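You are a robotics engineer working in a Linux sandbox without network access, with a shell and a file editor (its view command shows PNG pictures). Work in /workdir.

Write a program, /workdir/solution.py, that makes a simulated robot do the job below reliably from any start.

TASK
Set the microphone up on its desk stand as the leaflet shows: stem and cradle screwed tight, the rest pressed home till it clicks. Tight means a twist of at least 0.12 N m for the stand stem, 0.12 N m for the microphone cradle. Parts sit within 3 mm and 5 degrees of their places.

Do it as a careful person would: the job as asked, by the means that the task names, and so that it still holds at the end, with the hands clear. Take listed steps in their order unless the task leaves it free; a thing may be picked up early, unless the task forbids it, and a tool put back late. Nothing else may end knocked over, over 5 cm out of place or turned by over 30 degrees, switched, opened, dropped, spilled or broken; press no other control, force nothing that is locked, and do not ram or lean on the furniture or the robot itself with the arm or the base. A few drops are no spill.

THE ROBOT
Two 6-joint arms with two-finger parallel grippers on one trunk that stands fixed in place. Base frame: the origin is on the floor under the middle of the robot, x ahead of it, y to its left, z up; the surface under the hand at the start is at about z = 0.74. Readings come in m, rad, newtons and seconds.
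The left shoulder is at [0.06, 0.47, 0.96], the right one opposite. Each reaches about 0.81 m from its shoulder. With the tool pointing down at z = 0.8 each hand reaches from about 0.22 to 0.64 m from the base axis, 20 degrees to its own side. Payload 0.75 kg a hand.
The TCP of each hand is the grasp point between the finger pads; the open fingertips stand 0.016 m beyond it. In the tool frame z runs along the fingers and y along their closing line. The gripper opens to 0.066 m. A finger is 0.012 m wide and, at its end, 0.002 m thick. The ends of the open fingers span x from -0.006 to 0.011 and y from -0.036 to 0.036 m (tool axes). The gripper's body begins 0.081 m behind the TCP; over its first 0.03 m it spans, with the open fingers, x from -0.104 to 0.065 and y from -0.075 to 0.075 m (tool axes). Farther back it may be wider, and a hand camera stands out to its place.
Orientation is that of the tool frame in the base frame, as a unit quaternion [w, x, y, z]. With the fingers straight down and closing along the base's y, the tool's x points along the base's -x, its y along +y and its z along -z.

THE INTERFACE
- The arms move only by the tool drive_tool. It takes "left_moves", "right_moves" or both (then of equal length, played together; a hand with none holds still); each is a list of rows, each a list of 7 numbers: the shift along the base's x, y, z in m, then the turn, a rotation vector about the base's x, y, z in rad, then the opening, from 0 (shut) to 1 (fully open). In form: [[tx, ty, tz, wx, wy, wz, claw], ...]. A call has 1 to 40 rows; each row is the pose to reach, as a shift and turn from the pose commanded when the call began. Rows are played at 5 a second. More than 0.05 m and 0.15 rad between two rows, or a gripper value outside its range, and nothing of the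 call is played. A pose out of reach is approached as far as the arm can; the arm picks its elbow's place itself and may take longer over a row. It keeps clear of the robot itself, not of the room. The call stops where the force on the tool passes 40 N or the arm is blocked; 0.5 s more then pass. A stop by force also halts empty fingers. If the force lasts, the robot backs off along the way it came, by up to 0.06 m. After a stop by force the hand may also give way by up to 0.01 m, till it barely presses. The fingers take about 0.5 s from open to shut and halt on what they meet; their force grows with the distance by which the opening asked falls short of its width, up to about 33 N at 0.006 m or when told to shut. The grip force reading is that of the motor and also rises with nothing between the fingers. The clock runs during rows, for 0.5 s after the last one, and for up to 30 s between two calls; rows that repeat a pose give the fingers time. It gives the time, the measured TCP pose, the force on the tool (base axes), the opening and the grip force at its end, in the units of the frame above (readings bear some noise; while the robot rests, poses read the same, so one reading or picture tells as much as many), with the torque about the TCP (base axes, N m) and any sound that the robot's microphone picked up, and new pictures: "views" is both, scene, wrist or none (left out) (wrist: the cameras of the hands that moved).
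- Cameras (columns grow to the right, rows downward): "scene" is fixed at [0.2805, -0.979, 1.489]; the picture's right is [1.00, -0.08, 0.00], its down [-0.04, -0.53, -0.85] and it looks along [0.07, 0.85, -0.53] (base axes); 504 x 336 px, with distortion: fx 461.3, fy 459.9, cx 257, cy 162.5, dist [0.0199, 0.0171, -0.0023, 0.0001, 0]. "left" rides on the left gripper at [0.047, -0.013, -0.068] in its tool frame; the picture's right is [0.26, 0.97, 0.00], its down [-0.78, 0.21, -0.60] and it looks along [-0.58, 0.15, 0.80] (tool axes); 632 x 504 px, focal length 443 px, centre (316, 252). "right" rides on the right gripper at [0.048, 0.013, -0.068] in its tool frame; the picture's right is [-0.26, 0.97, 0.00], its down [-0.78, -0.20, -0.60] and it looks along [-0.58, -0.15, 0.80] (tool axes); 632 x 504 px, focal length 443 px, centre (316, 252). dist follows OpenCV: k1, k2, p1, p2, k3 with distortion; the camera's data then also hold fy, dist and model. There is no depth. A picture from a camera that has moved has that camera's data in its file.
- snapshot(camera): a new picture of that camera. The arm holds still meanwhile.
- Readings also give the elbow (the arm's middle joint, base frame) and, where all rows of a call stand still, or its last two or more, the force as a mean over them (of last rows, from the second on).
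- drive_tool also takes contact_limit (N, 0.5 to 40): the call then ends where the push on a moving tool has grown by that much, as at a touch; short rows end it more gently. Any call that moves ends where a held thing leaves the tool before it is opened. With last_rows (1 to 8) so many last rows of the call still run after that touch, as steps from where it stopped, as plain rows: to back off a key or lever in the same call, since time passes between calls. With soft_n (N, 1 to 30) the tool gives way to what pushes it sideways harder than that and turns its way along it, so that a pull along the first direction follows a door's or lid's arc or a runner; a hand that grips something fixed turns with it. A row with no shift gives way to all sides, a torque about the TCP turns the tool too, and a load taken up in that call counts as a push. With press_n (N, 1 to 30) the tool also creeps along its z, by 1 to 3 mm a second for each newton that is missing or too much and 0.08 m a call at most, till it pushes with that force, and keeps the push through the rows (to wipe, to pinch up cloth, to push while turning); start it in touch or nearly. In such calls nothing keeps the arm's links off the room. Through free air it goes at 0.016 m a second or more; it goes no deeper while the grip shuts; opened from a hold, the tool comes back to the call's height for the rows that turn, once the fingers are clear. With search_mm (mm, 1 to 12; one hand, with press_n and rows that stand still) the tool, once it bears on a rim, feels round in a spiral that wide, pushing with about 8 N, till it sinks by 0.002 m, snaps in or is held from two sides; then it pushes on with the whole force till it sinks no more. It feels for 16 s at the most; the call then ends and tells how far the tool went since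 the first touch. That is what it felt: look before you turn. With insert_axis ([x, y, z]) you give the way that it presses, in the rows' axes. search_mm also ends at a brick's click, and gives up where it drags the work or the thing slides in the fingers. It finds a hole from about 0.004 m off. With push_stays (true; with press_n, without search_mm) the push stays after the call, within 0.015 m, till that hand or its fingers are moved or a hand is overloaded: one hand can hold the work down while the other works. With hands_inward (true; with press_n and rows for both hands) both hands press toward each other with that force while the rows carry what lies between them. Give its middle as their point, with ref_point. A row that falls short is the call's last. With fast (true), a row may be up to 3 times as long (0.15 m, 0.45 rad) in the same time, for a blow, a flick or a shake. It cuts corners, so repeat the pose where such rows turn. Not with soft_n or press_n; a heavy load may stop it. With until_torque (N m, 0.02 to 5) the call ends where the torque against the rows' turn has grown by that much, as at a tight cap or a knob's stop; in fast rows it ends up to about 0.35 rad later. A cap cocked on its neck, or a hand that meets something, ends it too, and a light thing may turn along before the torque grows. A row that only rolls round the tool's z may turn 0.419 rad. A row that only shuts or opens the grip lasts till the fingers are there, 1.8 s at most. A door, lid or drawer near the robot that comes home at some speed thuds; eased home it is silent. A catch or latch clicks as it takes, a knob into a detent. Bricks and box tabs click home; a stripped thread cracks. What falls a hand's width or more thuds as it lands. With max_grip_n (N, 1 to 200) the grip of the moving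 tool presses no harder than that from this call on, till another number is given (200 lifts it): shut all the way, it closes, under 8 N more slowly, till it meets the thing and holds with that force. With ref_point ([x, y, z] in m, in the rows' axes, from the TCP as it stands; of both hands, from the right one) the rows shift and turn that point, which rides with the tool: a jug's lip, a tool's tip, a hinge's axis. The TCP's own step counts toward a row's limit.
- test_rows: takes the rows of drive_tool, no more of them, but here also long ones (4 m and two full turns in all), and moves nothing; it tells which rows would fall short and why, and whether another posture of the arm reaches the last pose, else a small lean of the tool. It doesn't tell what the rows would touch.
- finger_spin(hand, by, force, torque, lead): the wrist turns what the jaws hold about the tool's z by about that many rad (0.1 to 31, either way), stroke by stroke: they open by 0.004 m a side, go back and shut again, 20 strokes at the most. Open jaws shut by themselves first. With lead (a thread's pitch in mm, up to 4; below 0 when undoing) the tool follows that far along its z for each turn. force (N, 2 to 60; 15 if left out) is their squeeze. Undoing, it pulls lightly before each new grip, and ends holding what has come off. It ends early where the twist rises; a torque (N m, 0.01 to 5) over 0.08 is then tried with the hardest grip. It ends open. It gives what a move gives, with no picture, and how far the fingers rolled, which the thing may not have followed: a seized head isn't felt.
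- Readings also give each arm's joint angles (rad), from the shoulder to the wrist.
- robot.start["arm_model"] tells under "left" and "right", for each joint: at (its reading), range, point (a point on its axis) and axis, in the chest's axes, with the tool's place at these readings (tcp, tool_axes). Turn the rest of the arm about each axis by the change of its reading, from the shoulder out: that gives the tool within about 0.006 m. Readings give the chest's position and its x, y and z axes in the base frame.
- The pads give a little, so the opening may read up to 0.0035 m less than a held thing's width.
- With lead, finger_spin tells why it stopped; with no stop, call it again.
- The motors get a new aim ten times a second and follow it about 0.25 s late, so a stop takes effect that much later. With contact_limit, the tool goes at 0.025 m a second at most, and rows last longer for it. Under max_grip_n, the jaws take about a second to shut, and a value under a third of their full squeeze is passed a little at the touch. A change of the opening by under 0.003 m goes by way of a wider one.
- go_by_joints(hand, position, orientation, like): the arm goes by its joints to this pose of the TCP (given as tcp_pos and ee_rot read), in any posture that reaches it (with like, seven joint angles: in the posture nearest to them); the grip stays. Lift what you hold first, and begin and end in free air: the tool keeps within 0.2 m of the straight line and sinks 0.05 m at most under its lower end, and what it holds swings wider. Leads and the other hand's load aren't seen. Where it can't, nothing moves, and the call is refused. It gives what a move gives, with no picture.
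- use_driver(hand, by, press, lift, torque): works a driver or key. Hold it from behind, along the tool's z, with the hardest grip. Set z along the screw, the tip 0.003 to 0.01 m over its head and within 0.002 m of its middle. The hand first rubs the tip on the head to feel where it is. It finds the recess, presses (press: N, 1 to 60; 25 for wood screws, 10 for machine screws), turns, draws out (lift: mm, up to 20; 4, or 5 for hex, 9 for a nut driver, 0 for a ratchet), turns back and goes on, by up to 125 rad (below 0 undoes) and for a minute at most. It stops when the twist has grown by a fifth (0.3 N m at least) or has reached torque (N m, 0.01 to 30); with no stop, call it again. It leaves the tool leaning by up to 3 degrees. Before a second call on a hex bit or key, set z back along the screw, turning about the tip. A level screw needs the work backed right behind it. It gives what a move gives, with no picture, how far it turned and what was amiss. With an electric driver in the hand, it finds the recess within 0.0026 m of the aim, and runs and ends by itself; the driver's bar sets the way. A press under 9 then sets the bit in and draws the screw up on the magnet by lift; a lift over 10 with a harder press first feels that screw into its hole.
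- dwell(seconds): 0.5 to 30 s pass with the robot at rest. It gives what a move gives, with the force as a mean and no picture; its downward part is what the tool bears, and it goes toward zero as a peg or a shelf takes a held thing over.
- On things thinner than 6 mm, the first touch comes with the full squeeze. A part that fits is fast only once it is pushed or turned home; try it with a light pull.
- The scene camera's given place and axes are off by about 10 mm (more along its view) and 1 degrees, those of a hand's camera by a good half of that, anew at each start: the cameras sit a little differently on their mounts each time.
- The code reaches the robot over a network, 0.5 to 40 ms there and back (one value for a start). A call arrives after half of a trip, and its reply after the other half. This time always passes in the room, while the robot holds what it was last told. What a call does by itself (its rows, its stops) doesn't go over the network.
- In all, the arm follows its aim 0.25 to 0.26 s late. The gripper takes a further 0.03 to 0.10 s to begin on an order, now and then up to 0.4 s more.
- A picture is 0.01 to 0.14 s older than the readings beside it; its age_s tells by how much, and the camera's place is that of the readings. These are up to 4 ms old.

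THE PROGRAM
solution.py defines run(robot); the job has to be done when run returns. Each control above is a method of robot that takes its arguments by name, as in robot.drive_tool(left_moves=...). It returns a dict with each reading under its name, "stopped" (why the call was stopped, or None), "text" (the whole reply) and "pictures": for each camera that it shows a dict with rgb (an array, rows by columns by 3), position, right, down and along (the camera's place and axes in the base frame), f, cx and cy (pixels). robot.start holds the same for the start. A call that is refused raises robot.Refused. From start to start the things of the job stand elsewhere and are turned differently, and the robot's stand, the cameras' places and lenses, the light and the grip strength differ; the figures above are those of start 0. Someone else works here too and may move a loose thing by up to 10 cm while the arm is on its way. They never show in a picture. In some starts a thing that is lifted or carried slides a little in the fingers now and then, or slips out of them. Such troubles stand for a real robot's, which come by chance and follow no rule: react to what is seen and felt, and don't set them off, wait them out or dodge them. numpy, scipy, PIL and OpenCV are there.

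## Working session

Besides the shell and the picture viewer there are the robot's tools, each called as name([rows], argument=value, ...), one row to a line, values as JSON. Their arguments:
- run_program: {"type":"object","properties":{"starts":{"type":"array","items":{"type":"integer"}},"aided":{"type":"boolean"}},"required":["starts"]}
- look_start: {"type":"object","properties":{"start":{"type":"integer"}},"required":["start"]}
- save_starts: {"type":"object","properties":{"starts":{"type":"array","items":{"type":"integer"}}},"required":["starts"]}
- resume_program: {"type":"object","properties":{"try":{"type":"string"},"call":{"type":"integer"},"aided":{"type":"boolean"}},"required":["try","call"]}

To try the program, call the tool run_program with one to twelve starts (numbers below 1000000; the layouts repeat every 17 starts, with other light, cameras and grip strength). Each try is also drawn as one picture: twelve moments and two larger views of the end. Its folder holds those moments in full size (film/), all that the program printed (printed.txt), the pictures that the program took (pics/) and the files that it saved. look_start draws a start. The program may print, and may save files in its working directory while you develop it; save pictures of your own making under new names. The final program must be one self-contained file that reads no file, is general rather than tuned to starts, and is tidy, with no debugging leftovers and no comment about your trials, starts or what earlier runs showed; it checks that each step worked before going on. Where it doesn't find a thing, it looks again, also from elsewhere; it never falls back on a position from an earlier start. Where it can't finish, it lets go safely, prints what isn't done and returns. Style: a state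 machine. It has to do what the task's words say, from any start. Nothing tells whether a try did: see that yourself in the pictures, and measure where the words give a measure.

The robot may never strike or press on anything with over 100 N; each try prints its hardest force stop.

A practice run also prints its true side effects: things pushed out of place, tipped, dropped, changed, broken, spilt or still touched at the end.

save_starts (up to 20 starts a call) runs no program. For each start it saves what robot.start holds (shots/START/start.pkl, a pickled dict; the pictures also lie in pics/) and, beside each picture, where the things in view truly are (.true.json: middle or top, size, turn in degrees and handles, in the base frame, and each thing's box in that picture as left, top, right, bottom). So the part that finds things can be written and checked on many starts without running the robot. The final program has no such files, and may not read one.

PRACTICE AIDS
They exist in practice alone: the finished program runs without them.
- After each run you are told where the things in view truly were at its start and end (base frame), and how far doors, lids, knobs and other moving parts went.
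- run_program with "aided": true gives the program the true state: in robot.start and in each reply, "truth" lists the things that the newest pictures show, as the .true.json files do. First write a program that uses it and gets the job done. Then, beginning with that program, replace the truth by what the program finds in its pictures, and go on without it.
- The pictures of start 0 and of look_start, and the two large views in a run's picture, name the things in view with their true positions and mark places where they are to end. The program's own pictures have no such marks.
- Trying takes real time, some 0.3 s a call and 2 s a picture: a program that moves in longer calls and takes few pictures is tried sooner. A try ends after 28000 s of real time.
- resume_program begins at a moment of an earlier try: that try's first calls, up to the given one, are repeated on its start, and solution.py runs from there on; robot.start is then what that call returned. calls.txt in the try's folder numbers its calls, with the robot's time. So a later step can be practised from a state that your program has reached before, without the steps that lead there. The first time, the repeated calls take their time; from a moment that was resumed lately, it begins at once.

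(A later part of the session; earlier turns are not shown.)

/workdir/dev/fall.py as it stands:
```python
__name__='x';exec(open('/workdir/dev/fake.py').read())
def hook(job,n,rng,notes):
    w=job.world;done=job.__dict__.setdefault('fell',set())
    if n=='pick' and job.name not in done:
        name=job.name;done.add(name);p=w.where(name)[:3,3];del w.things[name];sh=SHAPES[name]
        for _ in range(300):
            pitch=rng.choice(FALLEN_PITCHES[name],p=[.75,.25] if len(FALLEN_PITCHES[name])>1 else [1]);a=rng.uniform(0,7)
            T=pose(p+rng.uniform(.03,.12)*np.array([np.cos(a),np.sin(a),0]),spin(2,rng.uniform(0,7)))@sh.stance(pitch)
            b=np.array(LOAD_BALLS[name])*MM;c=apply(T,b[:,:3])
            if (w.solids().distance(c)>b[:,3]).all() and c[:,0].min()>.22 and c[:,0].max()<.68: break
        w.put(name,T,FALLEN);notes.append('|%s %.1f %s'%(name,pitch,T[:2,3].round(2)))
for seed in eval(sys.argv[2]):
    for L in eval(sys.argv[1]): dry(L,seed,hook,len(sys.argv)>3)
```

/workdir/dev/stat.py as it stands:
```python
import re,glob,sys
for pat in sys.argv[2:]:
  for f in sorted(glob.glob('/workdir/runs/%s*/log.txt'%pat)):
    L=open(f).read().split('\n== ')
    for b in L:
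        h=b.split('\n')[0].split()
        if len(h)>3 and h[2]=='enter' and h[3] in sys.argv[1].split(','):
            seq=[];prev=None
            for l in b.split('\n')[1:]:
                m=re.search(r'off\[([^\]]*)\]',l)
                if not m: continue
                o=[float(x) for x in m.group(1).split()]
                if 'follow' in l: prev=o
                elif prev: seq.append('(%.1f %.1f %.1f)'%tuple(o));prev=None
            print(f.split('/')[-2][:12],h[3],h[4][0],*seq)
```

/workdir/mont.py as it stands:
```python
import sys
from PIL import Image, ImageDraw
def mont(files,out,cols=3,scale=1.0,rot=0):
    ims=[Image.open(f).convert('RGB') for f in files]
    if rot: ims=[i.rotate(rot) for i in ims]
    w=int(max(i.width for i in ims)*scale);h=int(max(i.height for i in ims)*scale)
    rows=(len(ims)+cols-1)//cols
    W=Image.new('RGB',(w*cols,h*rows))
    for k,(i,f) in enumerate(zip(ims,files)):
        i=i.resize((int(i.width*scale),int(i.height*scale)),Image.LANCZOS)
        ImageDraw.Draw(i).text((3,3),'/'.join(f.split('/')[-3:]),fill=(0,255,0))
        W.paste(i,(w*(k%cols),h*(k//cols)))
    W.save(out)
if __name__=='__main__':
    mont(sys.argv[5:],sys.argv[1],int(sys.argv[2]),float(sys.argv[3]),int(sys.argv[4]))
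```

```bash
cd /workdir && sed -i 's/rng.choice(FALLEN_PITCHES\[name\],p=.*else \[1\]);a=/rng.choice(FALLEN_PITCHES[name]);a=/' dev/fall.py; export OMP_NUM_THREADS=1 OPENBLAS_NUM_THREADS=1; (python dev/fall.py 'range(0,17,2)' '[0]' > /tmp/f1 2>&1 & python dev/fall.py 'range(1,17,2)' '[0]' > /tmp/f2 2>&1; wait; cat /tmp/f1 /tmp/f2 | sed 's/stroke [lr] [0-9.]*; //g' | cut -c1-420)
```

```text
0 0 OK 627s cpu 14s free -21 at put_down stem ['put_down', 'set_down', 'lower'] |stem 1.7 [0.54 0.25]; put_down stem; |cradle 1.1 [ 0.32 -0.23]; |body 1.6 [ 0.31 -0.06]; |grille 3.1 [0.63 0.08]; put_down grille; |shield 1.6 [0.31 0.18]; hand_over shield
2 0 OK 561s cpu 8s free -21 at put_down stem ['put_down', 'set_down', 'lower'] |stem 1.7 [0.55 0.24]; put_down stem; |cradle 1.1 [ 0.26 -0.05]; |body 1.6 [0.41 0.03]; |grille 1.6 [ 0.37 -0.12]; |shield 1.6 [0.61 0.1 ]; hand_over shield
4 0 FAIL 717s cpu 60s free -1 at put_down cradle ['put_down', 'set_down', 'lower'] |stem 1.7 [ 0.44 -0.26]; |cradle 3.1 [ 0.28 -0.18]; put_down cradle; |body 1.6 [ 0.62 -0.12]; |grille 1.6 [ 0.49 -0.02]; |shield 1.6 [ 0.56 -0.02]; TROUBLE shield:  no hand can take up the shield
6 0 OK 608s cpu 14s free -8 at put_down grille ['put_down', 'set_down', 'lower'] draw_base_near stem; |stem 1.7 [0.44 0.31]; |cradle 1.1 [0.51 0.  ]; |body 1.6 [ 0.5  -0.17]; |grille 3.1 [ 0.35 -0.11]; put_down grille; |shield 1.6 [0.53 0.17]; hand_over shield
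8 0 OK 541s cpu 8s free 5 at start_thread stem ['run', 'g', 'start_thread'] |stem 1.7 [ 0.56 -0.19]; |cradle 1.1 [0.33 0.04]; |body 1.6 [0.4  0.12]; |grille 1.6 [ 0.5  -0.03]; |shield 1.6 [0.59 0.31]; hand_over shield
10 0 OK 569s cpu 11s free -25 at put_down stem ['put_down', 'set_down', 'lower'] |stem 1.7 [0.59 0.1 ]; put_down stem; |cradle 1.1 [ 0.52 -0.18]; |body 1.6 [ 0.39 -0.23]; |grille 1.6 [ 0.37 -0.08]; |shield 1.6 [ 0.36 -0.02]; hand_over shield
12 0 FAIL 432s cpu 71s free -21 at put_down stem ['put_down', 'set_down', 'lower'] |stem 1.7 [0.34 0.07]; put_down stem; |cradle 3.1 [0.64 0.02]; TROUBLE cradle:  no hand can take up the cradle
14 0 OK 630s cpu 15s free -21 at put_down stem ['put_down', 'set_down', 'lower'] |stem 1.7 [0.62 0.24]; put_down stem; |cradle 1.1 [ 0.33 -0.07]; |body 1.6 [ 0.62 -0.13]; |grille 3.1 [0.61 0.05]; put_down grille; |shield 1.6 [0.57 0.19]; hand_over shield
16 0 FAIL 602s cpu 44s free 7 at start_thread stem ['run', 'g', 'start_thread'] draw_base_near stem; |stem 1.7 [0.3  0.09]; |cradle 1.1 [ 0.4  -0.19]; |body 1.6 [ 0.58 -0.04]; TROUBLE body:  no hand can take up the body
1 0 OK 646s cpu 15s free -8 at put_down grille ['put_down', 'set_down', 'lower'] |stem 1.7 [0.28 0.08]; |cradle 3.1 [0.25 0.08]; put_down cradle; |body 1.6 [ 0.37 -0.22]; |grille 3.1 [0.48 0.18]; put_down grille; |shield 1.6 [0.5  0.14]; hand_over shield
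3 0 OK 644s cpu 15s free -8 at put_down grille ['put_down', 'set_down', 'lower'] draw_base_near stem; |stem 1.7 [ 0.47 -0.21]; |cradle 3.1 [0.44 0.04]; put_down cradle; |body 1.6 [ 0.38 -0.15]; |grille 3.1 [0.49 0.02]; put_down grille; |shield 1.6 [0.48 0.06]; hand_over shield
5 0 FAIL 552s cpu 11s free 6 at press body ['g', 'press', 'lower'] |stem 1.7 [0.52 0.  ]; |cradle 1.1 [ 0.59 -0.23]; |body 1.6 [ 0.38 -0.06]; |grille 1.6 [ 0.23 -0.26]; |shield 1.6 [ 0.5  -0.19]; TROUBLE shield:  no hand can take up the shield; hand_over shield; put_down shield; TROUBLE shield:  there is no place to put the shield down
7 0 OK 611s cpu 11s free -1 at put_down cradle ['put_down', 'set_down', 'lower'] draw_base_near stem; |stem 1.7 [ 0.43 -0.27]; |cradle 3.1 [0.47 0.21]; put_down cradle; |body 1.6 [0.32 0.07]; |grille 1.6 [ 0.26 -0.08]; |shield 1.6 [0.51 0.08]; hand_over shield
9 0 FAIL 812s cpu 65s free -8 at put_down grille ['put_down', 'set_down', 'lower'] |stem 1.7 [0.44 0.05]; |cradle 3.1 [ 0.37 -0.27]; put_down cradle; |body 1.6 [ 0.68 -0.23]; |grille 3.1 [ 0.6  -0.15]; put_down grille; |shield 1.6 [ 0.56 -0.11]; TROUBLE shield:  no hand can take up the shield
11 0 OK 541s cpu 11s free -21 at put_down stem ['put_down', 'set_down', 'lower'] |stem 1.7 [ 0.34 -0.2 ]; put_down stem; |cradle 1.1 [ 0.67 -0.1 ]; |body 1.6 [ 0.38 -0.11]; |grille 1.6 [0.54 0.08]; |shield 1.6 [ 0.34 -0.12]
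13 0 OK 636s cpu 17s free -24 at put_down stem ['put_down', 'set_down', 'lower'] |stem 1.7 [ 0.51 -0.13]; put_down stem; |cradle 1.6 [ 0.46 -0.12]; |body 1.6 [ 0.5  -0.07]; |grille 3.1 [0.4  0.14]; put_down grille; |shield 1.6 [0.38 0.19]; hand_over shield
15 0 OK 596s cpu 14s free -8 at put_down grille ['put_down', 'set_down', 'lower'] draw_base_near stem; |stem 1.7 [0.46 0.06]; |cradle 1.6 [ 0.58 -0.15]; |body 1.6 [ 0.25 -0.15]; |grille 3.1 [0.46 0.1 ]; put_down grille; |shield 1.6 [0.39 0.21]; hand_over shield
```

run_program(starts=[27,28,23,29,30,31])

```text
start 27: the program ran to its end; ended at 981 s after 678 calls; force stops 0; side effects: none; picture: runs/043_start27/film.png
truly, at the start (base frame, m): stand stem middle [0.576, 0.062, 0.78], turned -5.0 degrees; microphone cradle middle [0.562, -0.182, 0.763], turned -75.0 degrees; microphone body middle [0.379, -0.181, 0.799], turned 117.0 degrees; mesh grille middle [0.305, -0.075, 0.766], turned -112.0 degrees; pop shield middle [0.425, 0.097, 0.869], turned -60.0 degrees; thumb nut middle [0.456, 0.327, 0.892], turned -90.0 degrees; new valve middle [0.45, 0.22, 0.791], turned -90.0 degrees; shield holder middle [0.425, 0.097, 0.752], turned -60.0 degrees; valve holder middle [0.45, 0.22, 0.751], turned -90.0 degrees; valve guard middle [0.456, 0.395, 0.859], turned -90.0 degrees; milky valve middle [0.456, 0.369, 0.828], turned -90.0 degrees; preamp gain knob middle [0.413, 0.331, 0.764], turned to -140.0 degrees (shut -140.0, open 140.0); stand base middle [0.44, -0.078, 0.758], turned -90.0 degrees; cassette album middle [0.435, -0.435, 0.774], turned -22.0 degrees; valve middle [0.456, 0.421, 0.828], turned -90.0 degrees; valve preamp middle [0.48, 0.395, 0.817], turned -90.0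 degrees
truly, at the end (base frame, m): stand stem middle [0.435, -0.077, 0.801], turned 26.0 degrees; microphone cradle middle [0.435, -0.077, 0.854], turned -116.0 degrees; thumb nut middle [0.456, 0.463, 0.892], turned -90.0 degrees; valve guard middle [0.456, 0.395, 0.859], turned -90.0 degrees; thumb nut middle [0.456, 0.327, 0.892], turned -90.0 degrees; brown mailer left inner wall middle [0.265, -0.473, 0.741], turned to 0.0 degrees (shut 90.0, open 0.0); brown mailer left wall top middle [0.265, -0.513, 0.741], turned to 0.0 degrees (shut 90.0, open 0.0); cassette album middle [0.435, -0.435, 0.774], turned -22.0 degrees; brown mailer left outer wall middle [0.265, -0.554, 0.741], turned to -0.0 degrees (shut 90.0, open 0.0); brown mailer left back ear middle [0.358, -0.57, 0.741], turned to 0.0 degrees (shut 90.0, open 0.0); brown mailer middle [0.265, -0.68, 0.741], turned -90.0 degrees; brown mailer left lid wing middle [0.451, -0.575, 0.741], turned to 0.0 degrees (shut 90.0, open 0.0); brown mailer back wall middle [0.359, -0.68, 0.741], turned to -0.0 degrees (shut 90.0, open 0.0); scrap tray middle [0.47, 0.575, 0.754], turned -88.0 degrees
truly, parts that move: preamp gain knob turns from -140 (shut) to 140 (open) degrees: -140 at the start, -140 to -140 on the way, -140 at the end; brown mailer left inner wall turns from 90 (shut) to 0 (open) degrees: 0 at the start, 0 to 0 on the way, 0 at the end; brown mailer left lid wing turns from 90 (shut) to 0 (open) degrees: 0 at the start, 0 to 0 on the way, 0 at the end; brown mailer left back ear turns from 90 (shut) to 0 (open) degrees: 0 at the start, 0 to 0 on the way, 0 at the end; brown mailer left wall top turns from 90 (shut) to 0 (open) degrees: 0 at the start, 0 to 0 on the way, 0 at the end;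 brown mailer left outer wall turns from 90 (shut) to 0 (open) degrees: -0 at the start, -0 to -0 on the way, -0 at the end; brown mailer lid turns from 90 (shut) to 0 (open) degrees: -0 at the start, -0 to -0 on the way, -0 at the end; brown mailer back wall turns from 90 (shut) to 0 (open) degrees: -0 at the start, -0 to -0 on the way, -0 at the end
Trouble: the stem does not go on
Trouble: the stem does not go on
The microphone is set up.
678 calls, cpu 82 ['done', 'done', 'done', 'done', 'done']

start 28: the program ran to its end; ended at 843 s after 501 calls; force stops 0; side effects: none; picture: runs/043_start28/film.png
truly, at the start (base frame, m): stand stem middle [0.336, -0.197, 0.78], turned 71.0 degrees; microphone cradle middle [0.588, -0.213, 0.763], turned -63.0 degrees; microphone body middle [0.443, -0.204, 0.799], turned -64.0 degrees; mesh grille middle [0.575, 0.024, 0.766], turned -119.0 degrees; pop shield middle [0.447, 0.076, 0.869], turned -7.0 degrees; new valve middle [0.45, 0.22, 0.791], turned -90.0 degrees; thumb nut middle [0.456, 0.327, 0.892], turned -90.0 degrees; shield holder middle [0.447, 0.076, 0.752], turned -7.0 degrees; valve holder middle [0.45, 0.22, 0.751], turned -90.0 degrees; stand base middle [0.44, -0.078, 0.758], turned -90.0 degrees; valve guard middle [0.456, 0.395, 0.859], turned -90.0 degrees; milky valve middle [0.456, 0.369, 0.828], turned -90.0 degrees; preamp gain knob middle [0.413, 0.331, 0.764], turned to -140.0 degrees (shut -140.0, open 140.0); valve middle [0.456, 0.421, 0.828], turned -90.0 degrees; thumb nut middle [0.456, 0.463, 0.892], turned -90.0 degrees; valve preamp middle [0.48, 0.395, 0.817], turned -90.0 degrees
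truly, at the end (base frame, m): stand stem middle [0.441, -0.069, 0.801], turned 79.0 degrees; microphone cradle middle [0.441, -0.069, 0.854], turned -36.0 degrees; microphone body middle [0.441, -0.069, 0.91], turned -94.0 degrees; mesh grille middle [0.441, -0.069, 0.962], turned -89.0 degrees; pop shield middle [0.441, -0.129, 0.882], turned 92.0 degrees; thumb nut middle [0.456, 0.463, 0.892], turned -90.0 degrees; valve guard middle [0.456, 0.395, 0.859], turned -90.0 degrees; brown mailer left inner wall middle [0.265, -0.473, 0.741], turned to 0.0 degrees (shut 90.0, open 0.0); brown mailer left wall top middle [0.265, -0.513, 0.741], turned to 0.0 degrees (shut 90.0, open 0.0); cassette album middle [0.435, -0.435, 0.774], turned -22.0 degrees; brown mailer left outer wall middle [0.265, -0.554, 0.741], turned to -0.0 degrees (shut 90.0, open 0.0); brown mailer left back ear middle [0.358, -0.57, 0.741], turned to 0.0 degrees (shut 90.0, open 0.0); valve preamp middle [0.48, 0.395, 0.817], turned -90.0 degrees; brown mailer left lid wing middle [0.451, -0.575, 0.741], turned to 0.0 degrees (shut 90.0, open 0.0); brown mailer middle [0.265, -0.68, 0.741], turned -90.0 degrees; brown mailer back wall middle [0.359, -0.68, 0.741], turned to -0.0 degrees (shut 90.0, open 0.0)
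truly, parts that move: preamp gain knob turns from -140 (shut) to 140 (open) degrees: -140 at the start, -140 to -140 on the way, -140 at the end; brown mailer left lid wing turns from 90 (shut) to 0 (open) degrees: 0 at the start, 0 to 0 on the way, 0 at the end; brown mailer left back ear turns from 90 (shut) to 0 (open) degrees: 0 at the start, 0 to 0 on the way, 0 at the end; brown mailer left inner wall turns from 90 (shut) to 0 (open) degrees: 0 at the start, 0 to 0 on the way, 0 at the end; brown mailer left wall top turns from 90 (shut) to 0 (open) degrees: 0 at the start, 0 to 0 on the way, 0 at the end; brown mailer left outer wall turns from 90 (shut) to 0 (open) degrees: -0 at the start, -0 to -0 on the way, -0 at the end; brown mailer left front ear turns from 90 (shut) to 0 (open) degrees: -0 at the start, -0 to -0 on the way, -0 at the end; brown mailer tuck flap turns from 90 (shut) to 0 (open) degrees: -0 at the start, -0 to -0 on the way, -0 at the end
Trouble: the right hand was stopped: stopped in row 9 (right hand): the held thing left the tool; the commanded pose is now the measured one
Trouble: the cradle is not where it was
The microphone is set up.
501 calls, cpu 89 ['done', 'done', 'done', 'done', 'done']

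start 23: the program ran to its end; ended at 917 s after 501 calls; force stops 0; side effects: none; picture: runs/043_start23/film.png
truly, at the start (base frame, m): stand stem middle [0.535, 0.212, 0.78], turned -17.0 degrees; microphone cradle middle [0.588, -0.049, 0.763], turned 168.0 degrees; microphone body middle [0.625, -0.136, 0.799], turned 174.0 degrees; mesh grille middle [0.328, -0.178, 0.766], turned -19.0 degrees; pop shield middle [0.468, 0.143, 0.869], turned -70.0 degrees; stand base middle [0.44, -0.028, 0.758], turned -90.0 degrees; cassette album middle [0.435, -0.385, 0.774], turned -22.0 degrees; new valve middle [0.45, 0.27, 0.791], turned -90.0 degrees; thumb nut middle [0.456, 0.377, 0.892], turned -90.0 degrees; shield holder middle [0.468, 0.143, 0.752], turned -70.0 degrees; valve holder middle [0.45, 0.27, 0.751], turned -90.0 degrees; brown mailer left inner wall middle [0.265, -0.423, 0.741], turned to 0.0 degrees (shut 90.0, open 0.0); brown mailer left wall top middle [0.265, -0.463, 0.741], turned to 0.0 degrees (shut 90.0, open 0.0); valve guard middle [0.456, 0.445, 0.859], turned -90.0 degrees; milky valve middle [0.456, 0.419, 0.828], turned -90.0 degrees; preamp gain knob middle [0.413, 0.381, 0.764], turned to -140.0 degrees (shut -140.0, open 140.0)
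truly, at the end (base frame, m): stand stem middle [0.432, -0.042, 0.801], turned -24.0 degrees; microphone cradle middle [0.432, -0.042, 0.854], turned -170.0 degrees; microphone body middle [0.432, -0.042, 0.91], turned -157.0 degrees; mesh grille middle [0.432, -0.042, 0.962], turned -93.0 degrees; pop shield middle [0.425, -0.101, 0.882], turned -96.0 degrees; thumb nut middle [0.456, 0.377, 0.892], turned -90.0 degrees; valve guard middle [0.456, 0.445, 0.859], turned -90.0 degrees; milky valve middle [0.456, 0.419, 0.828], turned -90.0 degrees; brown mailer left wall top middle [0.265, -0.463, 0.741], turned to 0.0 degrees (shut 90.0, open 0.0); brown mailer left outer wall middle [0.265, -0.504, 0.741], turned to -0.0 degrees (shut 90.0, open 0.0); brown mailer left inner wall middle [0.265, -0.423, 0.741], turned to 0.0 degrees (shut 90.0, open 0.0); brown mailer left back ear middle [0.358, -0.52, 0.741], turned to 0.0 degrees (shut 90.0, open 0.0); cassette album middle [0.435, -0.385, 0.774], turned -22.0 degrees; brown mailer left front ear middle [0.172, -0.52, 0.741], turned to -0.0 degrees (shut 90.0, open 0.0); valve preamp middle [0.48, 0.445, 0.817], turned -90.0 degrees; brown mailer middle [0.265, -0.63, 0.741], turned -90.0 degrees
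truly, parts that move: brown mailer left inner wall turns from 90 (shut) to 0 (open) degrees: 0 at the start, 0 to 0 on the way, 0 at the end; brown mailer left wall top turns from 90 (shut) to 0 (open) degrees: 0 at the start, 0 to 0 on the way, 0 at the end; preamp gain knob turns from -140 (shut) to 140 (open) degrees: -140 at the start, -140 to -140 on the way, -140 at the end; brown mailer left lid wing turns from 90 (shut) to 0 (open) degrees: 0 at the start, 0 to 0 on the way, 0 at the end; brown mailer lid turns from 90 (shut) to 0 (open) degrees: -0 at the start, -0 to -0 on the way, -0 at the end; brown mailer tuck flap turns from 90 (shut) to 0 (open) degrees: -0 at the start, -0 to -0 on the way, -0 at the end; brown mailer back wall turns from 90 (shut) to 0 (open) degrees: -0 at the start, -0 to -0 on the way, -0 at the end; brown mailer left outer wall turns from 90 (shut) to 0 (open) degrees: -0 at the start, -0 to -0 on the way, -0 at the end
Trouble: the stem is not where it was
Trouble: the stem is not where it was
Trouble: the stem is not where it was
The microphone is set up.
501 calls, cpu 87 ['done', 'done', 'done', 'done', 'done']

start 29: the program ran to its end; ended at 749 s after 437 calls; force stops 0; side effects: none; picture: runs/043_start29/film.png
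truly, at the start (base frame, m): stand stem middle [0.315, 0.055, 0.78], turned -27.0 degrees; microphone cradle middle [0.561, -0.055, 0.763], turned -27.0 degrees; microphone body middle [0.483, 0.14, 0.799], turned 121.0 degrees; mesh grille middle [0.292, 0.14, 0.766], turned 41.0 degrees; pop shield middle [0.451, 0.211, 0.869], turned -67.0 degrees; thumb nut middle [0.456, 0.427, 0.892], turned -90.0 degrees; new valve middle [0.45, 0.32, 0.791], turned -90.0 degrees; stand base middle [0.44, 0.022, 0.758], turned -90.0 degrees; shield holder middle [0.451, 0.211, 0.752], turned -67.0 degrees; valve guard middle [0.456, 0.495, 0.859], turned -90.0 degrees; valve holder middle [0.45, 0.32, 0.751], turned -90.0 degrees; milky valve middle [0.456, 0.469, 0.828], turned -90.0 degrees; preamp gain knob middle [0.413, 0.431, 0.764], turned to -140.0 degrees (shut -140.0, open 140.0); cassette album middle [0.435, -0.335, 0.774], turned -22.0 degrees; valve middle [0.456, 0.521, 0.828], turned -90.0 degrees; brown mailer left inner wall middle [0.265, -0.373, 0.741], turned to 0.0 degrees (shut 90.0, open 0.0)
truly, at the end (base frame, m): stand stem middle [0.438, 0.033, 0.801], turned -32.0 degrees; microphone cradle middle [0.438, 0.033, 0.854], turned 3.0 degrees; microphone body middle [0.438, 0.033, 0.91], turned 25.0 degrees; mesh grille middle [0.438, 0.033, 0.962], turned 116.0 degrees; pop shield middle [0.437, -0.027, 0.882], turned -91.0 degrees; thumb nut middle [0.456, 0.427, 0.892], turned -90.0 degrees; valve guard middle [0.456, 0.495, 0.859], turned -90.0 degrees; milky valve middle [0.456, 0.469, 0.828], turned -90.0 degrees; brown mailer left outer wall middle [0.265, -0.454, 0.741], turned to -0.0 degrees (shut 90.0, open 0.0); brown mailer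 left wall top middle [0.265, -0.413, 0.741], turned to 0.0 degrees (shut 90.0, open 0.0); preamp gain knob middle [0.413, 0.431, 0.764], turned to -140.0 degrees (shut -140.0, open 140.0); brown mailer left back ear middle [0.358, -0.47, 0.741], turned to 0.0 degrees (shut 90.0, open 0.0); brown mailer left inner wall middle [0.265, -0.373, 0.741], turned to 0.0 degrees (shut 90.0, open 0.0); brown mailer middle [0.265, -0.58, 0.741], turned -90.0 degrees; new valve middle [0.45, 0.32, 0.791], turned -90.0 degrees; brown mailer back wall middle [0.359, -0.58, 0.741], turned to -0.0 degrees (shut 90.0, open 0.0)
truly, parts that move: preamp gain knob turns from -140 (shut) to 140 (open) degrees: -140 at the start, -140 to -140 on the way, -140 at the end; brown mailer left inner wall turns from 90 (shut) to 0 (open) degrees: 0 at the start, 0 to 0 on the way, 0 at the end; brown mailer left lid wing turns from 90 (shut) to 0 (open) degrees: 0 at the start, 0 to 0 on the way, 0 at the end; brown mailer left back ear turns from 90 (shut) to 0 (open) degrees: 0 at the start, 0 to 0 on the way, 0 at the end; brown mailer lid turns from 90 (shut) to 0 (open) degrees: -0 at the start, -0 to -0 on the way, -0 at the end; brown mailer tuck flap turns from 90 (shut) to 0 (open) degrees: -0 at the start, -0 to -0 on the way, -0 at the end; brown mailer back wall turns from 90 (shut) to 0 (open) degrees: -0 at the start, -0 to -0 on the way, -0 at the end; brown mailer left outer wall turns from 90 (shut) to 0 (open) degrees: -0 at the start, -0 to -0 on the way, -0 at the end
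The microphone is set up.
437 calls, cpu 66 ['done', 'done', 'done', 'done', 'done']

start 30: the program ran to its end; ended at 883 s after 521 calls; force stops 0; side effects: none; picture: runs/043_start30/film.png
truly, at the start (base frame, m): stand stem middle [0.441, -0.124, 0.78], turned -164.0 degrees; microphone cradle middle [0.367, -0.112, 0.763], turned 107.0 degrees; microphone body middle [0.596, -0.134, 0.799], turned -121.0 degrees; mesh grille middle [0.341, 0.177, 0.766], turned 114.0 degrees; pop shield middle [0.501, 0.163, 0.869], turned -22.0 degrees; stand base middle [0.44, 0.022, 0.758], turned -90.0 degrees; new valve middle [0.45, 0.32, 0.791], turned -90.0 degrees; shield holder middle [0.501, 0.163, 0.752], turned -22.0 degrees; thumb nut middle [0.456, 0.427, 0.892], turned -90.0 degrees; cassette album middle [0.435, -0.335, 0.774], turned -22.0 degrees; valve holder middle [0.45, 0.32, 0.751], turned -90.0 degrees
truly, at the end (base frame, m): mesh grille middle [0.439, 0.032, 0.962], turned 40.0 degrees; pop shield middle [0.439, -0.028, 0.882], turned -90.0 degrees; thumb nut middle [0.456, 0.427, 0.892], turned -90.0 degrees; thumb nut middle [0.456, 0.563, 0.892], turned -90.0 degrees; valve guard middle [0.456, 0.495, 0.859], turned -90.0 degrees; milky valve middle [0.456, 0.469, 0.828], turned -90.0 degrees; valve middle [0.456, 0.521, 0.828], turned -90.0 degrees; brown mailer left outer wall middle [0.265, -0.454, 0.741], turned to -0.0 degrees (shut 90.0, open 0.0); brown mailer left wall top middle [0.265, -0.413, 0.741], turned to 0.0 degrees (shut 90.0, open 0.0); preamp gain knob middle [0.413, 0.431, 0.764], turned to -140.0 degrees (shut -140.0, open 140.0); brown mailer left back ear middle [0.358, -0.47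, 0.741], turned to 0.0 degrees (shut 90.0, open 0.0); brown mailer left inner wall middle [0.265, -0.373, 0.741], turned to 0.0 degrees (shut 90.0, open 0.0); brown mailer middle [0.265, -0.58, 0.741], turned -90.0 degrees; cassette album middle [0.435, -0.335, 0.774], turned -22.0 degrees; brown mailer back wall middle [0.359, -0.58, 0.741], turned to -0.0 degrees (shut 90.0, open 0.0); new valve middle [0.45, 0.32, 0.791], turned -90.0 degrees
truly, parts that move: preamp gain knob turns from -140 (shut) to 140 (open) degrees: -140 at the start, -140 to -140 on the way, -140 at the end; brown mailer left lid wing turns from 90 (shut) to 0 (open) degrees: 0 at the start, 0 to 0 on the way, 0 at the end; brown mailer left back ear turns from 90 (shut) to 0 (open) degrees: 0 at the start, 0 to 0 on the way, 0 at the end; brown mailer lid turns from 90 (shut) to 0 (open) degrees: -0 at the start, -0 to -0 on the way, -0 at the end; brown mailer tuck flap turns from 90 (shut) to 0 (open) degrees: -0 at the start, -0 to -0 on the way, -0 at the end; brown mailer back wall turns from 90 (shut) to 0 (open) degrees: -0 at the start, -0 to -0 on the way, -0 at the end; brown mailer left outer wall turns from 90 (shut) to 0 (open) degrees: -0 at the start, -0 to -0 on the way, -0 at the end; brown mailer left wall top turns from 90 (shut) to 0 (open) degrees: 0 at the start, 0 to 0 on the way, 0 at the end
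Trouble: the stem is not where it was
The microphone is set up.
521 calls, cpu 87 ['done', 'done', 'done', 'done', 'done']

start 31: the program ran to its end; ended at 687 s after 410 calls; force stops 0; side effects: none; picture: runs/043_start31/film.png
truly, at the start (base frame, m): stand stem middle [0.571, 0.233, 0.78], turned -68.0 degrees; microphone cradle middle [0.364, -0.009, 0.763], turned -68.0 degrees; microphone body middle [0.558, -0.107, 0.799], turned 34.0 degrees; mesh grille middle [0.59, 0.078, 0.766], turned -131.0 degrees; pop shield middle [0.426, 0.205, 0.869], turned -43.0 degrees; cassette album middle [0.485, -0.285, 0.774], turned -22.0 degrees; thumb nut middle [0.506, 0.477, 0.892], turned -90.0 degrees; shield holder middle [0.426, 0.205, 0.752], turned -43.0 degrees; brown mailer left inner wall middle [0.315, -0.323, 0.741], turned to 0.0 degrees (shut 90.0, open 0.0); stand base middle [0.49, 0.072, 0.758], turned -90.0 degrees; new valve middle [0.5, 0.37, 0.791], turned -90.0 degrees; brown mailer left wall top middle [0.315, -0.363, 0.741], turned to 0.0 degrees (shut 90.0, open 0.0); valve holder middle [0.5, 0.37, 0.751], turned -90.0 degrees; valve guard middle [0.506, 0.545, 0.859], turned -90.0 degrees; milky valve middle [0.506, 0.519, 0.828], turned -90.0 degrees; brown mailer left outer wall middle [0.315, -0.404, 0.741], turned to -0.0 degrees (shut 90.0, open 0.0)
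truly, at the end (base frame, m): stand stem middle [0.488, 0.085, 0.801], turned -87.0 degrees; microphone cradle middle [0.488, 0.085, 0.854], turned -45.0 degrees; microphone body middle [0.488, 0.085, 0.91], turned 113.0 degrees; mesh grille middle [0.488, 0.085, 0.962], turned -70.0 degrees; pop shield middle [0.488, 0.025, 0.882], turned -86.0 degrees; thumb nut middle [0.506, 0.477, 0.892], turned -90.0 degrees; valve guard middle [0.506, 0.545, 0.859], turned -90.0 degrees; thumb nut middle [0.506, 0.613, 0.892], turned -90.0 degrees; milky valve middle [0.506, 0.519, 0.828], turned -90.0 degrees; brown mailer middle [0.315, -0.53, 0.741], turned -90.0 degrees; brown mailer left outer wall middle [0.315, -0.404, 0.741], turned to -0.0 degrees (shut 90.0, open 0.0); valve middle [0.506, 0.571, 0.828], turned -90.0 degrees; brown mailer left wall top middle [0.315, -0.363, 0.741], turned to 0.0 degrees (shut 90.0, open 0.0); brown mailer left back ear middle [0.408, -0.42, 0.741], turned to 0.0 degrees (shut 90.0, open 0.0); preamp gain knob middle [0.463, 0.481, 0.764], turned to -140.0 degrees (shut -140.0, open 140.0); brown mailer left inner wall middle [0.315, -0.323, 0.741], turned to 0.0 degrees (shut 90.0, open 0.0)
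truly, parts that move: brown mailer left inner wall turns from 90 (shut) to 0 (open) degrees: 0 at the start, 0 to 0 on the way, 0 at the end; brown mailer left wall top turns from 90 (shut) to 0 (open) degrees: 0 at the start, 0 to 0 on the way, 0 at the end; brown mailer left outer wall turns from 90 (shut) to 0 (open) degrees: -0 at the start, -0 to -0 on the way, -0 at the end; preamp gain knob turns from -140 (shut) to 140 (open) degrees: -140 at the start, -140 to -140 on the way, -140 at the end; brown mailer left lid wing turns from 90 (shut) to 0 (open) degrees: 0 at the start, 0 to 0 on the way, 0 at the end; brown mailer left back ear turns from 90 (shut) to 0 (open) degrees: 0 at the start, 0 to 0 on the way, 0 at the end; brown mailer lid turns from 90 (shut) to 0 (open) degrees: -0 at the start, -0 to -0 on the way, -0 at the end; brown mailer tuck flap turns from 90 (shut) to 0 (open) degrees: -0 at the start, -0 to -0 on the way, -0 at the end
The microphone is set up.
410 calls, cpu 64 ['done', 'done', 'done', 'done', 'done']
```

View /workdir/runs/043_start27/film.png

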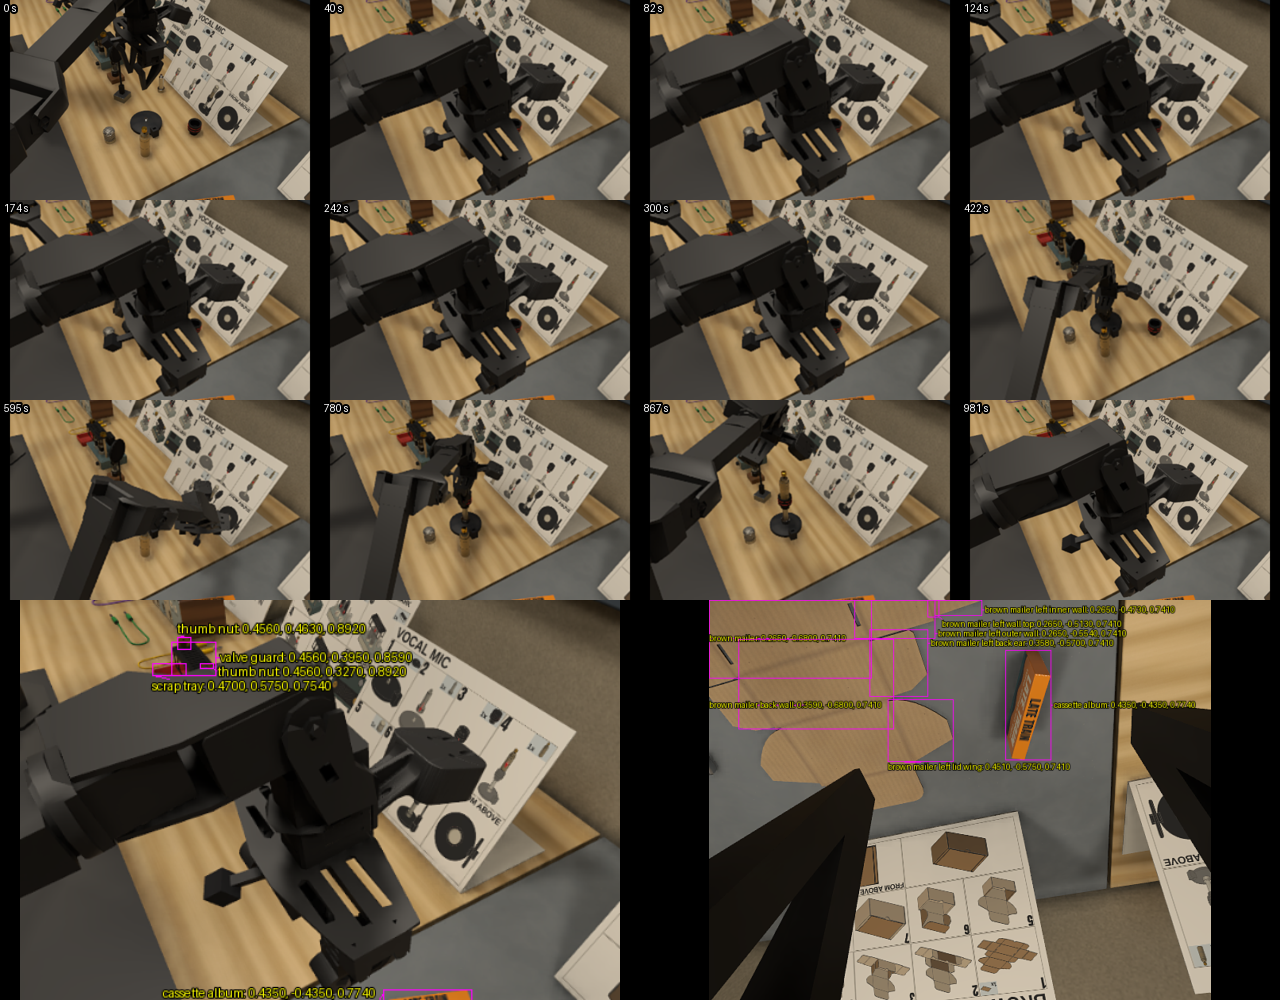

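```bash
cd /workdir && cp -r src bak/src_i; sed -n '1,60p' runs/043_start27/log.txt | cut -c1-180; grep -n "== \|TROUBLE" runs/043_start27/log.txt | head -20; python dev/stat.py stem,cradle,shield 043 | cut -c1-330
```

```text
== 0 t0 survey None None
  shows shield 14 0.66 [0.432 0.097 0.74 ] 0.0
  shows cradle 14 0.58 [ 0.568 -0.185  0.74 ] 0.0
  shows grille 14 0.63 [ 0.31  -0.075  0.74 ] 0.0
  shows body 14 0.52 [ 0.384 -0.182  0.74 ] 0.0
  shows stem 14 0.52 [0.583 0.061 0.74 ] 0.0
== 32 t61 pick stem None
  v18 c35 l stem q0.47/160 d[0.1 0.1 0.5][0. 0. 0.]
  v19 c38 l stem q0.37/125 d[-0.4  0.1 -0.2][0.  0.1 0. ]
     grip w0.0166
  v20 c41 l stem q0.39/108 d[ 1.1 -0.4 -0.7][-0.3 -0.2  0. ]
== 41 t92 carry stem left
  v21 c44 l base q0.64/67 d[-0.7  4.   0. ][ 0.3  0.  -2.8] stem q0.40/108 d[-0.1 -0.   0. ][0.4 0.3 0. ] off[ 23.6 -73.9   8.1] l1.3
  v22 c46 l stem q0.38/108 d[0.1 0.2 0. ][ 0.1 -0.1  0. ] base None off[-1.8  0.3 23. ] l0.7
== 46 t104 enter stem left
  v23 c49 l stem q0.36/114 d[-0.4  0.6  1.5][-0.1  0.   0. ] base None off[ 0.1 -0.6 15.2] l0.1
     follow F0.2 Fz 2.5 off[-0.2 -0.9 11.3]
     follow F0.2 Fz 6.1 off[ 1.   0.7 11.1]
     follow F2.2 Fz 7.6 off[ 1.   0.9 10.8]
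     follow F4.2 Fz 8.6 off[ 0.9  0.7 10.5]
  v24 c54 l stem q0.32/116 d[-0.1  0.4  0.6][0.4 0.  0. ] base None off[ 0.6  0.4 11.2] l0.8
  v25 c59 l stem q0.37/112 d[ 0.3 -0.4 -1.5][0.6 0.4 0. ] base None off[-0.4  1.5 12.2] l0.6
     follow F0.2 Fz 1.5 off[ 1.1  0.2 10.5]
     follow F0.2 Fz 3.7 off[1.4 0.2 9.9]
     follow F2.2 Fz 7.5 off[1.3 0.6 9.8]
     follow F4.2 Fz 9.0 off[ 1.4  0.6 10. ]
  v26 c64 l stem q0.37/112 d[ 0. -0. -0.][0. 0. 0.] base None off[ 1.4  0.6 10. ] l0.9
  v27 c68 l stem q0.37/115 d[ 0.  -0.2  1. ][-0.6 -0.4  0. ] base None off[-0.4  0.3 13.8] l0.9
     follow F0.2 Fz 2.8 off[-0.7 -0.7 10.8]
     follow F0.2 Fz 4.6 off[ 0.5  0.4 10.9]
     follow F2.2 Fz 6.6 off[ 0.7  0.7 10.7]
     follow F4.2 Fz 9.3 off[ 0.6  0.5 10.9]
  v28 c73 l stem q0.39/111 d[-0.2  0.6 -1. ][1.4 0.6 0. ] base None off[ 0.3 -0.1  9.9] l1.9
  v29 c78 l stem q0.37/115 d[-0.4  0.4  1.3][-0.3 -0.1  0. ] base None off[-0.8 -0.1 13. ] l0.1
     follow F0.2 Fz 2.8 off[ 0.1 -0.  11.6]
     follow F0.2 Fz 3.4 off[-0.3  0.4 11.2]
     follow F2.2 Fz 6.9 off[-0.2  0.5 10.9]
     follow F4.2 Fz 8.7 off[-0.2  1.  11. ]
  v30 c83 l stem q0.38/109 d[-0.2  0.6 -1.6][0.8 0.2 0. ] base None off[-0.5  0.4  9.4] l1.2
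  v31 c88 l stem q0.39/109 d[-0.  0. -0.][0. 0. 0.] base None off[ 0.1  1.3 14.3] l0.2
     follow F0.2 Fz 2.5 off[-0.3  1.3 12.7]
     follow F0.2 Fz 2.0 off[-0.3  1.3 11.6]
     follow F0.2 Fz 3.5 off[-0.2  1.5 10.9]
     follow F2.2 Fz 6.6 off[-0.1  0.9  9.4]
     follow F0.2 Fz 4.0 off[0.8 1.5 9.6]
     follow F2.2 Fz 7.0 off[0.7 1.6 9.6]
     follow F4.2 Fz 7.3 off[0.4 1.6 9.4]
  v32 c96 l stem q0.37/110 d[ 0.6 -0.7  0.3][ 0.1 -0.1  0. ] base None off[0.6 2.5 9.7] l0.8
  v33 c103 l stem q0.39/110 d[ 0.  -0.1 -0. ][-0.1  0.   0. ] base None off[-1.5  1.4 13.8] l0.0
     follow F0.2 Fz 1.5 off[-1.   1.6 12.9]
     follow F2.2 Fz 5.0 off[-2.2  0.8  9.9]
     follow F0.2 Fz 3.7 off[-1.2  1.2  9.7]
     follow F2.2 Fz 6.0 off[-1.2  1.2  9.6]
     follow F4.2 Fz 8.9 off[-1.5  1.2  9.9]
  v34 c109 l stem q0.35/110 d[-0. -0. -0.][0. 0. 0.] base None off[-1.5  1.2  9.9] l1.1
  v35 c113 l stem q0.39/110 d[0. 0. 0.][0. 0. 0.] base None off[ 1.6  1.2 14.3] l0.1
     follow F0.2 Fz 1.5 off[ 2.6  2.2 13.4]
     follow F2.2 Fz 6.6 off[1.7 0.9 9.8]
     follow F0.2 Fz 4.5 off[2.6 1.4 9.8]
     follow F2.2 Fz 8.3 off[ 2.8  2.1 10. ]
1:== 0 t0 survey None None
7:== 32 t61 pick stem None
12:== 41 t92 carry stem left
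15:== 46 t104 enter stem left
101:  TROUBLE the stem does not go on
102:== 180 t230 recover stem left
104:== 184 t235 carry stem left
107:== 189 t242 enter stem left
189:  TROUBLE the stem does not go on
190:== 319 t362 recover stem left
192:== 323 t367 carry stem left
195:== 328 t374 enter stem left
204:== 338 t384 start_thread stem left
206:== 342 t390 screw stem left
245:== 441 t579 check stem left
252:== 446 t589 pick cradle left
257:== 455 t602 carry cradle right
260:== 459 t611 enter cradle right
270:== 469 t621 start_thread cradle right
272:== 473 t628 screw cradle right
043_start23 stem l (0.4 -0.2 5.1)
043_start23 cradle r (0.5 0.3 5.9)
043_start23 shield r (0.6 -0.0 3.5)
043_start27 stem l (0.6 0.4 11.2) (1.4 0.6 10.0) (0.3 -0.1 9.9) (-0.5 0.4 9.4) (0.6 2.5 9.7) (-1.5 1.2 9.9) (2.7 1.9 9.8) (2.4 -0.8 9.8) (1.5 -1.4 10.0) (-1.5 0.6 10.0) (0.8 -2.7 9.6) (0.1 1.8 10.0)
043_start27 stem l (1.1 0.2 10.2) (0.4 0.9 10.3) (0.2 1.2 10.3) (-0.5 -0.3 10.3) (-0.6 1.4 10.1) (0.8 -1.2 10.4) (-0.8 1.0 9.8) (1.2 0.4 9.7) (1.6 1.6 10.1) (-1.9 1.4 10.1) (0.3 -1.6 10.3) (-2.4 -0.3 10.1)
043_start27 stem l (0.1 1.1 4.6)
043_start27 cradle r (0.4 -1.0 6.1)
043_start27 shield r (0.4 -0.4 5.2)
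043_start28 stem r (0.1 -0.1 5.4)
043_start28 cradle r (0.3 -0.3 5.9)
043_start28 shield r (0.7 0.1 15.3) (-0.4 1.7 14.4) (0.4 1.5 13.8) (1.6 -0.6 3.5)
043_start29 stem l (0.2 0.5 5.2)
043_start29 cradle r (0.6 -0.3 5.9)
043_start29 shield r (0.4 -0.8 6.4)
043_start30 stem r (-0.0 0.4 5.0)
043_start30 cradle r (0.5 0.4 5.6)
043_start30 shield r (1.0 3.7 1.6) (-1.1 -0.9 14.3) (-0.7 1.4 14.5) (1.9 1.7 15.1) (1.3 -2.8 14.3) (0.4 0.7 3.6)
043_start31 stem l (-0.4 0.4 5.2)
043_start31 cradle l (-0.3 0.2 5.8)
043_start31 shield r (0.0 -0.4 6.0)
```

```bash
cd /workdir && sed -n '102,107p;190,204p' runs/043_start27/log.txt | cut -c1-190; ls runs/043_start27/ov | head -80 | tr '\n' ' '; python mont.py /tmp/a.jpg 3 0.85 0 runs/043_start27/ov/021.jpg runs/043_start27/ov/022.jpg runs/043_start27/ov/024.jpg $(sed -n '192,204p' runs/043_start27/log.txt | grep -o "^  v[0-9]*" | tr -d ' v' | head -3 | xargs printf 'runs/043_start27/ov/%03d.jpg ')
```

```text
== 180 t230 recover stem left
     grip w0.0168
== 184 t235 carry stem left
  v47 c187 l base q0.61/61 d[ 0.2 -0.2 -0.4][-0.2 -0.1 -0.5] stem q0.41/113 d[-0.  -0.1  0. ][-0.1  0.1  0. ] off[ 12.4 -71.7  13.4] l11.6
  v48 c189 l stem q0.37/113 d[-0. -0. -0.][-0.1 -0.1  0. ] base None off[-0.4 -0.8 25.8] l0.2
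== 189 t242 enter stem left
== 319 t362 recover stem left
     grip w0.0166
== 323 t367 carry stem left
  v73 c326 l base q0.63/62 d[-1.7 -4.9  0.6][0.1 0.1 3. ] stem q0.36/117 d[-0.5  0.5  1.5][-0.5 -0.1  0. ] off[ 34.6 -58.6  24.2] l17.6
  v74 c328 l stem q0.36/117 d[ 0.1 -0.2 -0. ][-0.3 -0.1  0. ] base None off[ 1.1  0.5 25.6] l0.2
== 328 t374 enter stem left
  v75 c331 l stem q0.37/115 d[ 0.2 -0.2 -0.3][0.3 0.2 0. ] base None off[ 0.4  0.7 14.4] l0.3
     follow F0.2 Fz 1.9 off[-0.6  0.2 11. ]
     follow F0.2 Fz 2.6 off[-0.1 -0.1  7.7]
     follow F0.2 Fz 6.1 off[0.3 0.4 6.1]
     follow F0.2 Fz 8.1 off[0.8 0.4 5.9]
     follow F2.2 Fz 10.0 off[0.5 0.9 5.9]
     follow F4.2 Fz 10.4 off[0.2 0.7 5.8]
  v76 c338 l stem q0.40/113 d[ 0.4 -0.2 -1.2][0.4 0.  0. ] base None off[0.1 1.1 4.6] l0.2
== 338 t384 start_thread stem left
018.jpg 019.jpg 020.jpg 021.jpg 022.jpg 023.jpg 024.jpg 025.jpg 026.jpg 027.jpg 028.jpg 029.jpg 030.jpg 031.jpg 032.jpg 033.jpg 034.jpg 035.jpg 036.jpg 037.jpg 038.jpg 039.jpg 040.jpg 041.jpg 042.jpg 043.jpg 044.jpg 045.jpg 046.jpg 047.jpg 048.jpg 049.jpg 050.jpg 051.jpg 052.jpg 053.jpg 054.jpg 055.jpg 056.jpg 057.jpg 058.jpg 059.jpg 060.jpg 061.jpg 062.jpg 063.jpg 064.jpg 065.jpg 066.jpg 067.jpg 068.jpg 069.jpg 070.jpg 071.jpg 072.jpg 073.jpg 074.jpg 075.jpg 076.jpg 077.jpg 078.jpg 079.jpg 080.jpg 081.jpg 082.jpg 083.jpg 084.jpg 085.jpg 086.jpg 087.jpg 089.jpg 090.jpg 091.jpg 092.jpg 093.jpg 094.jpg 095.jpg 096.jpg 097.jpg 098.jpg 
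```

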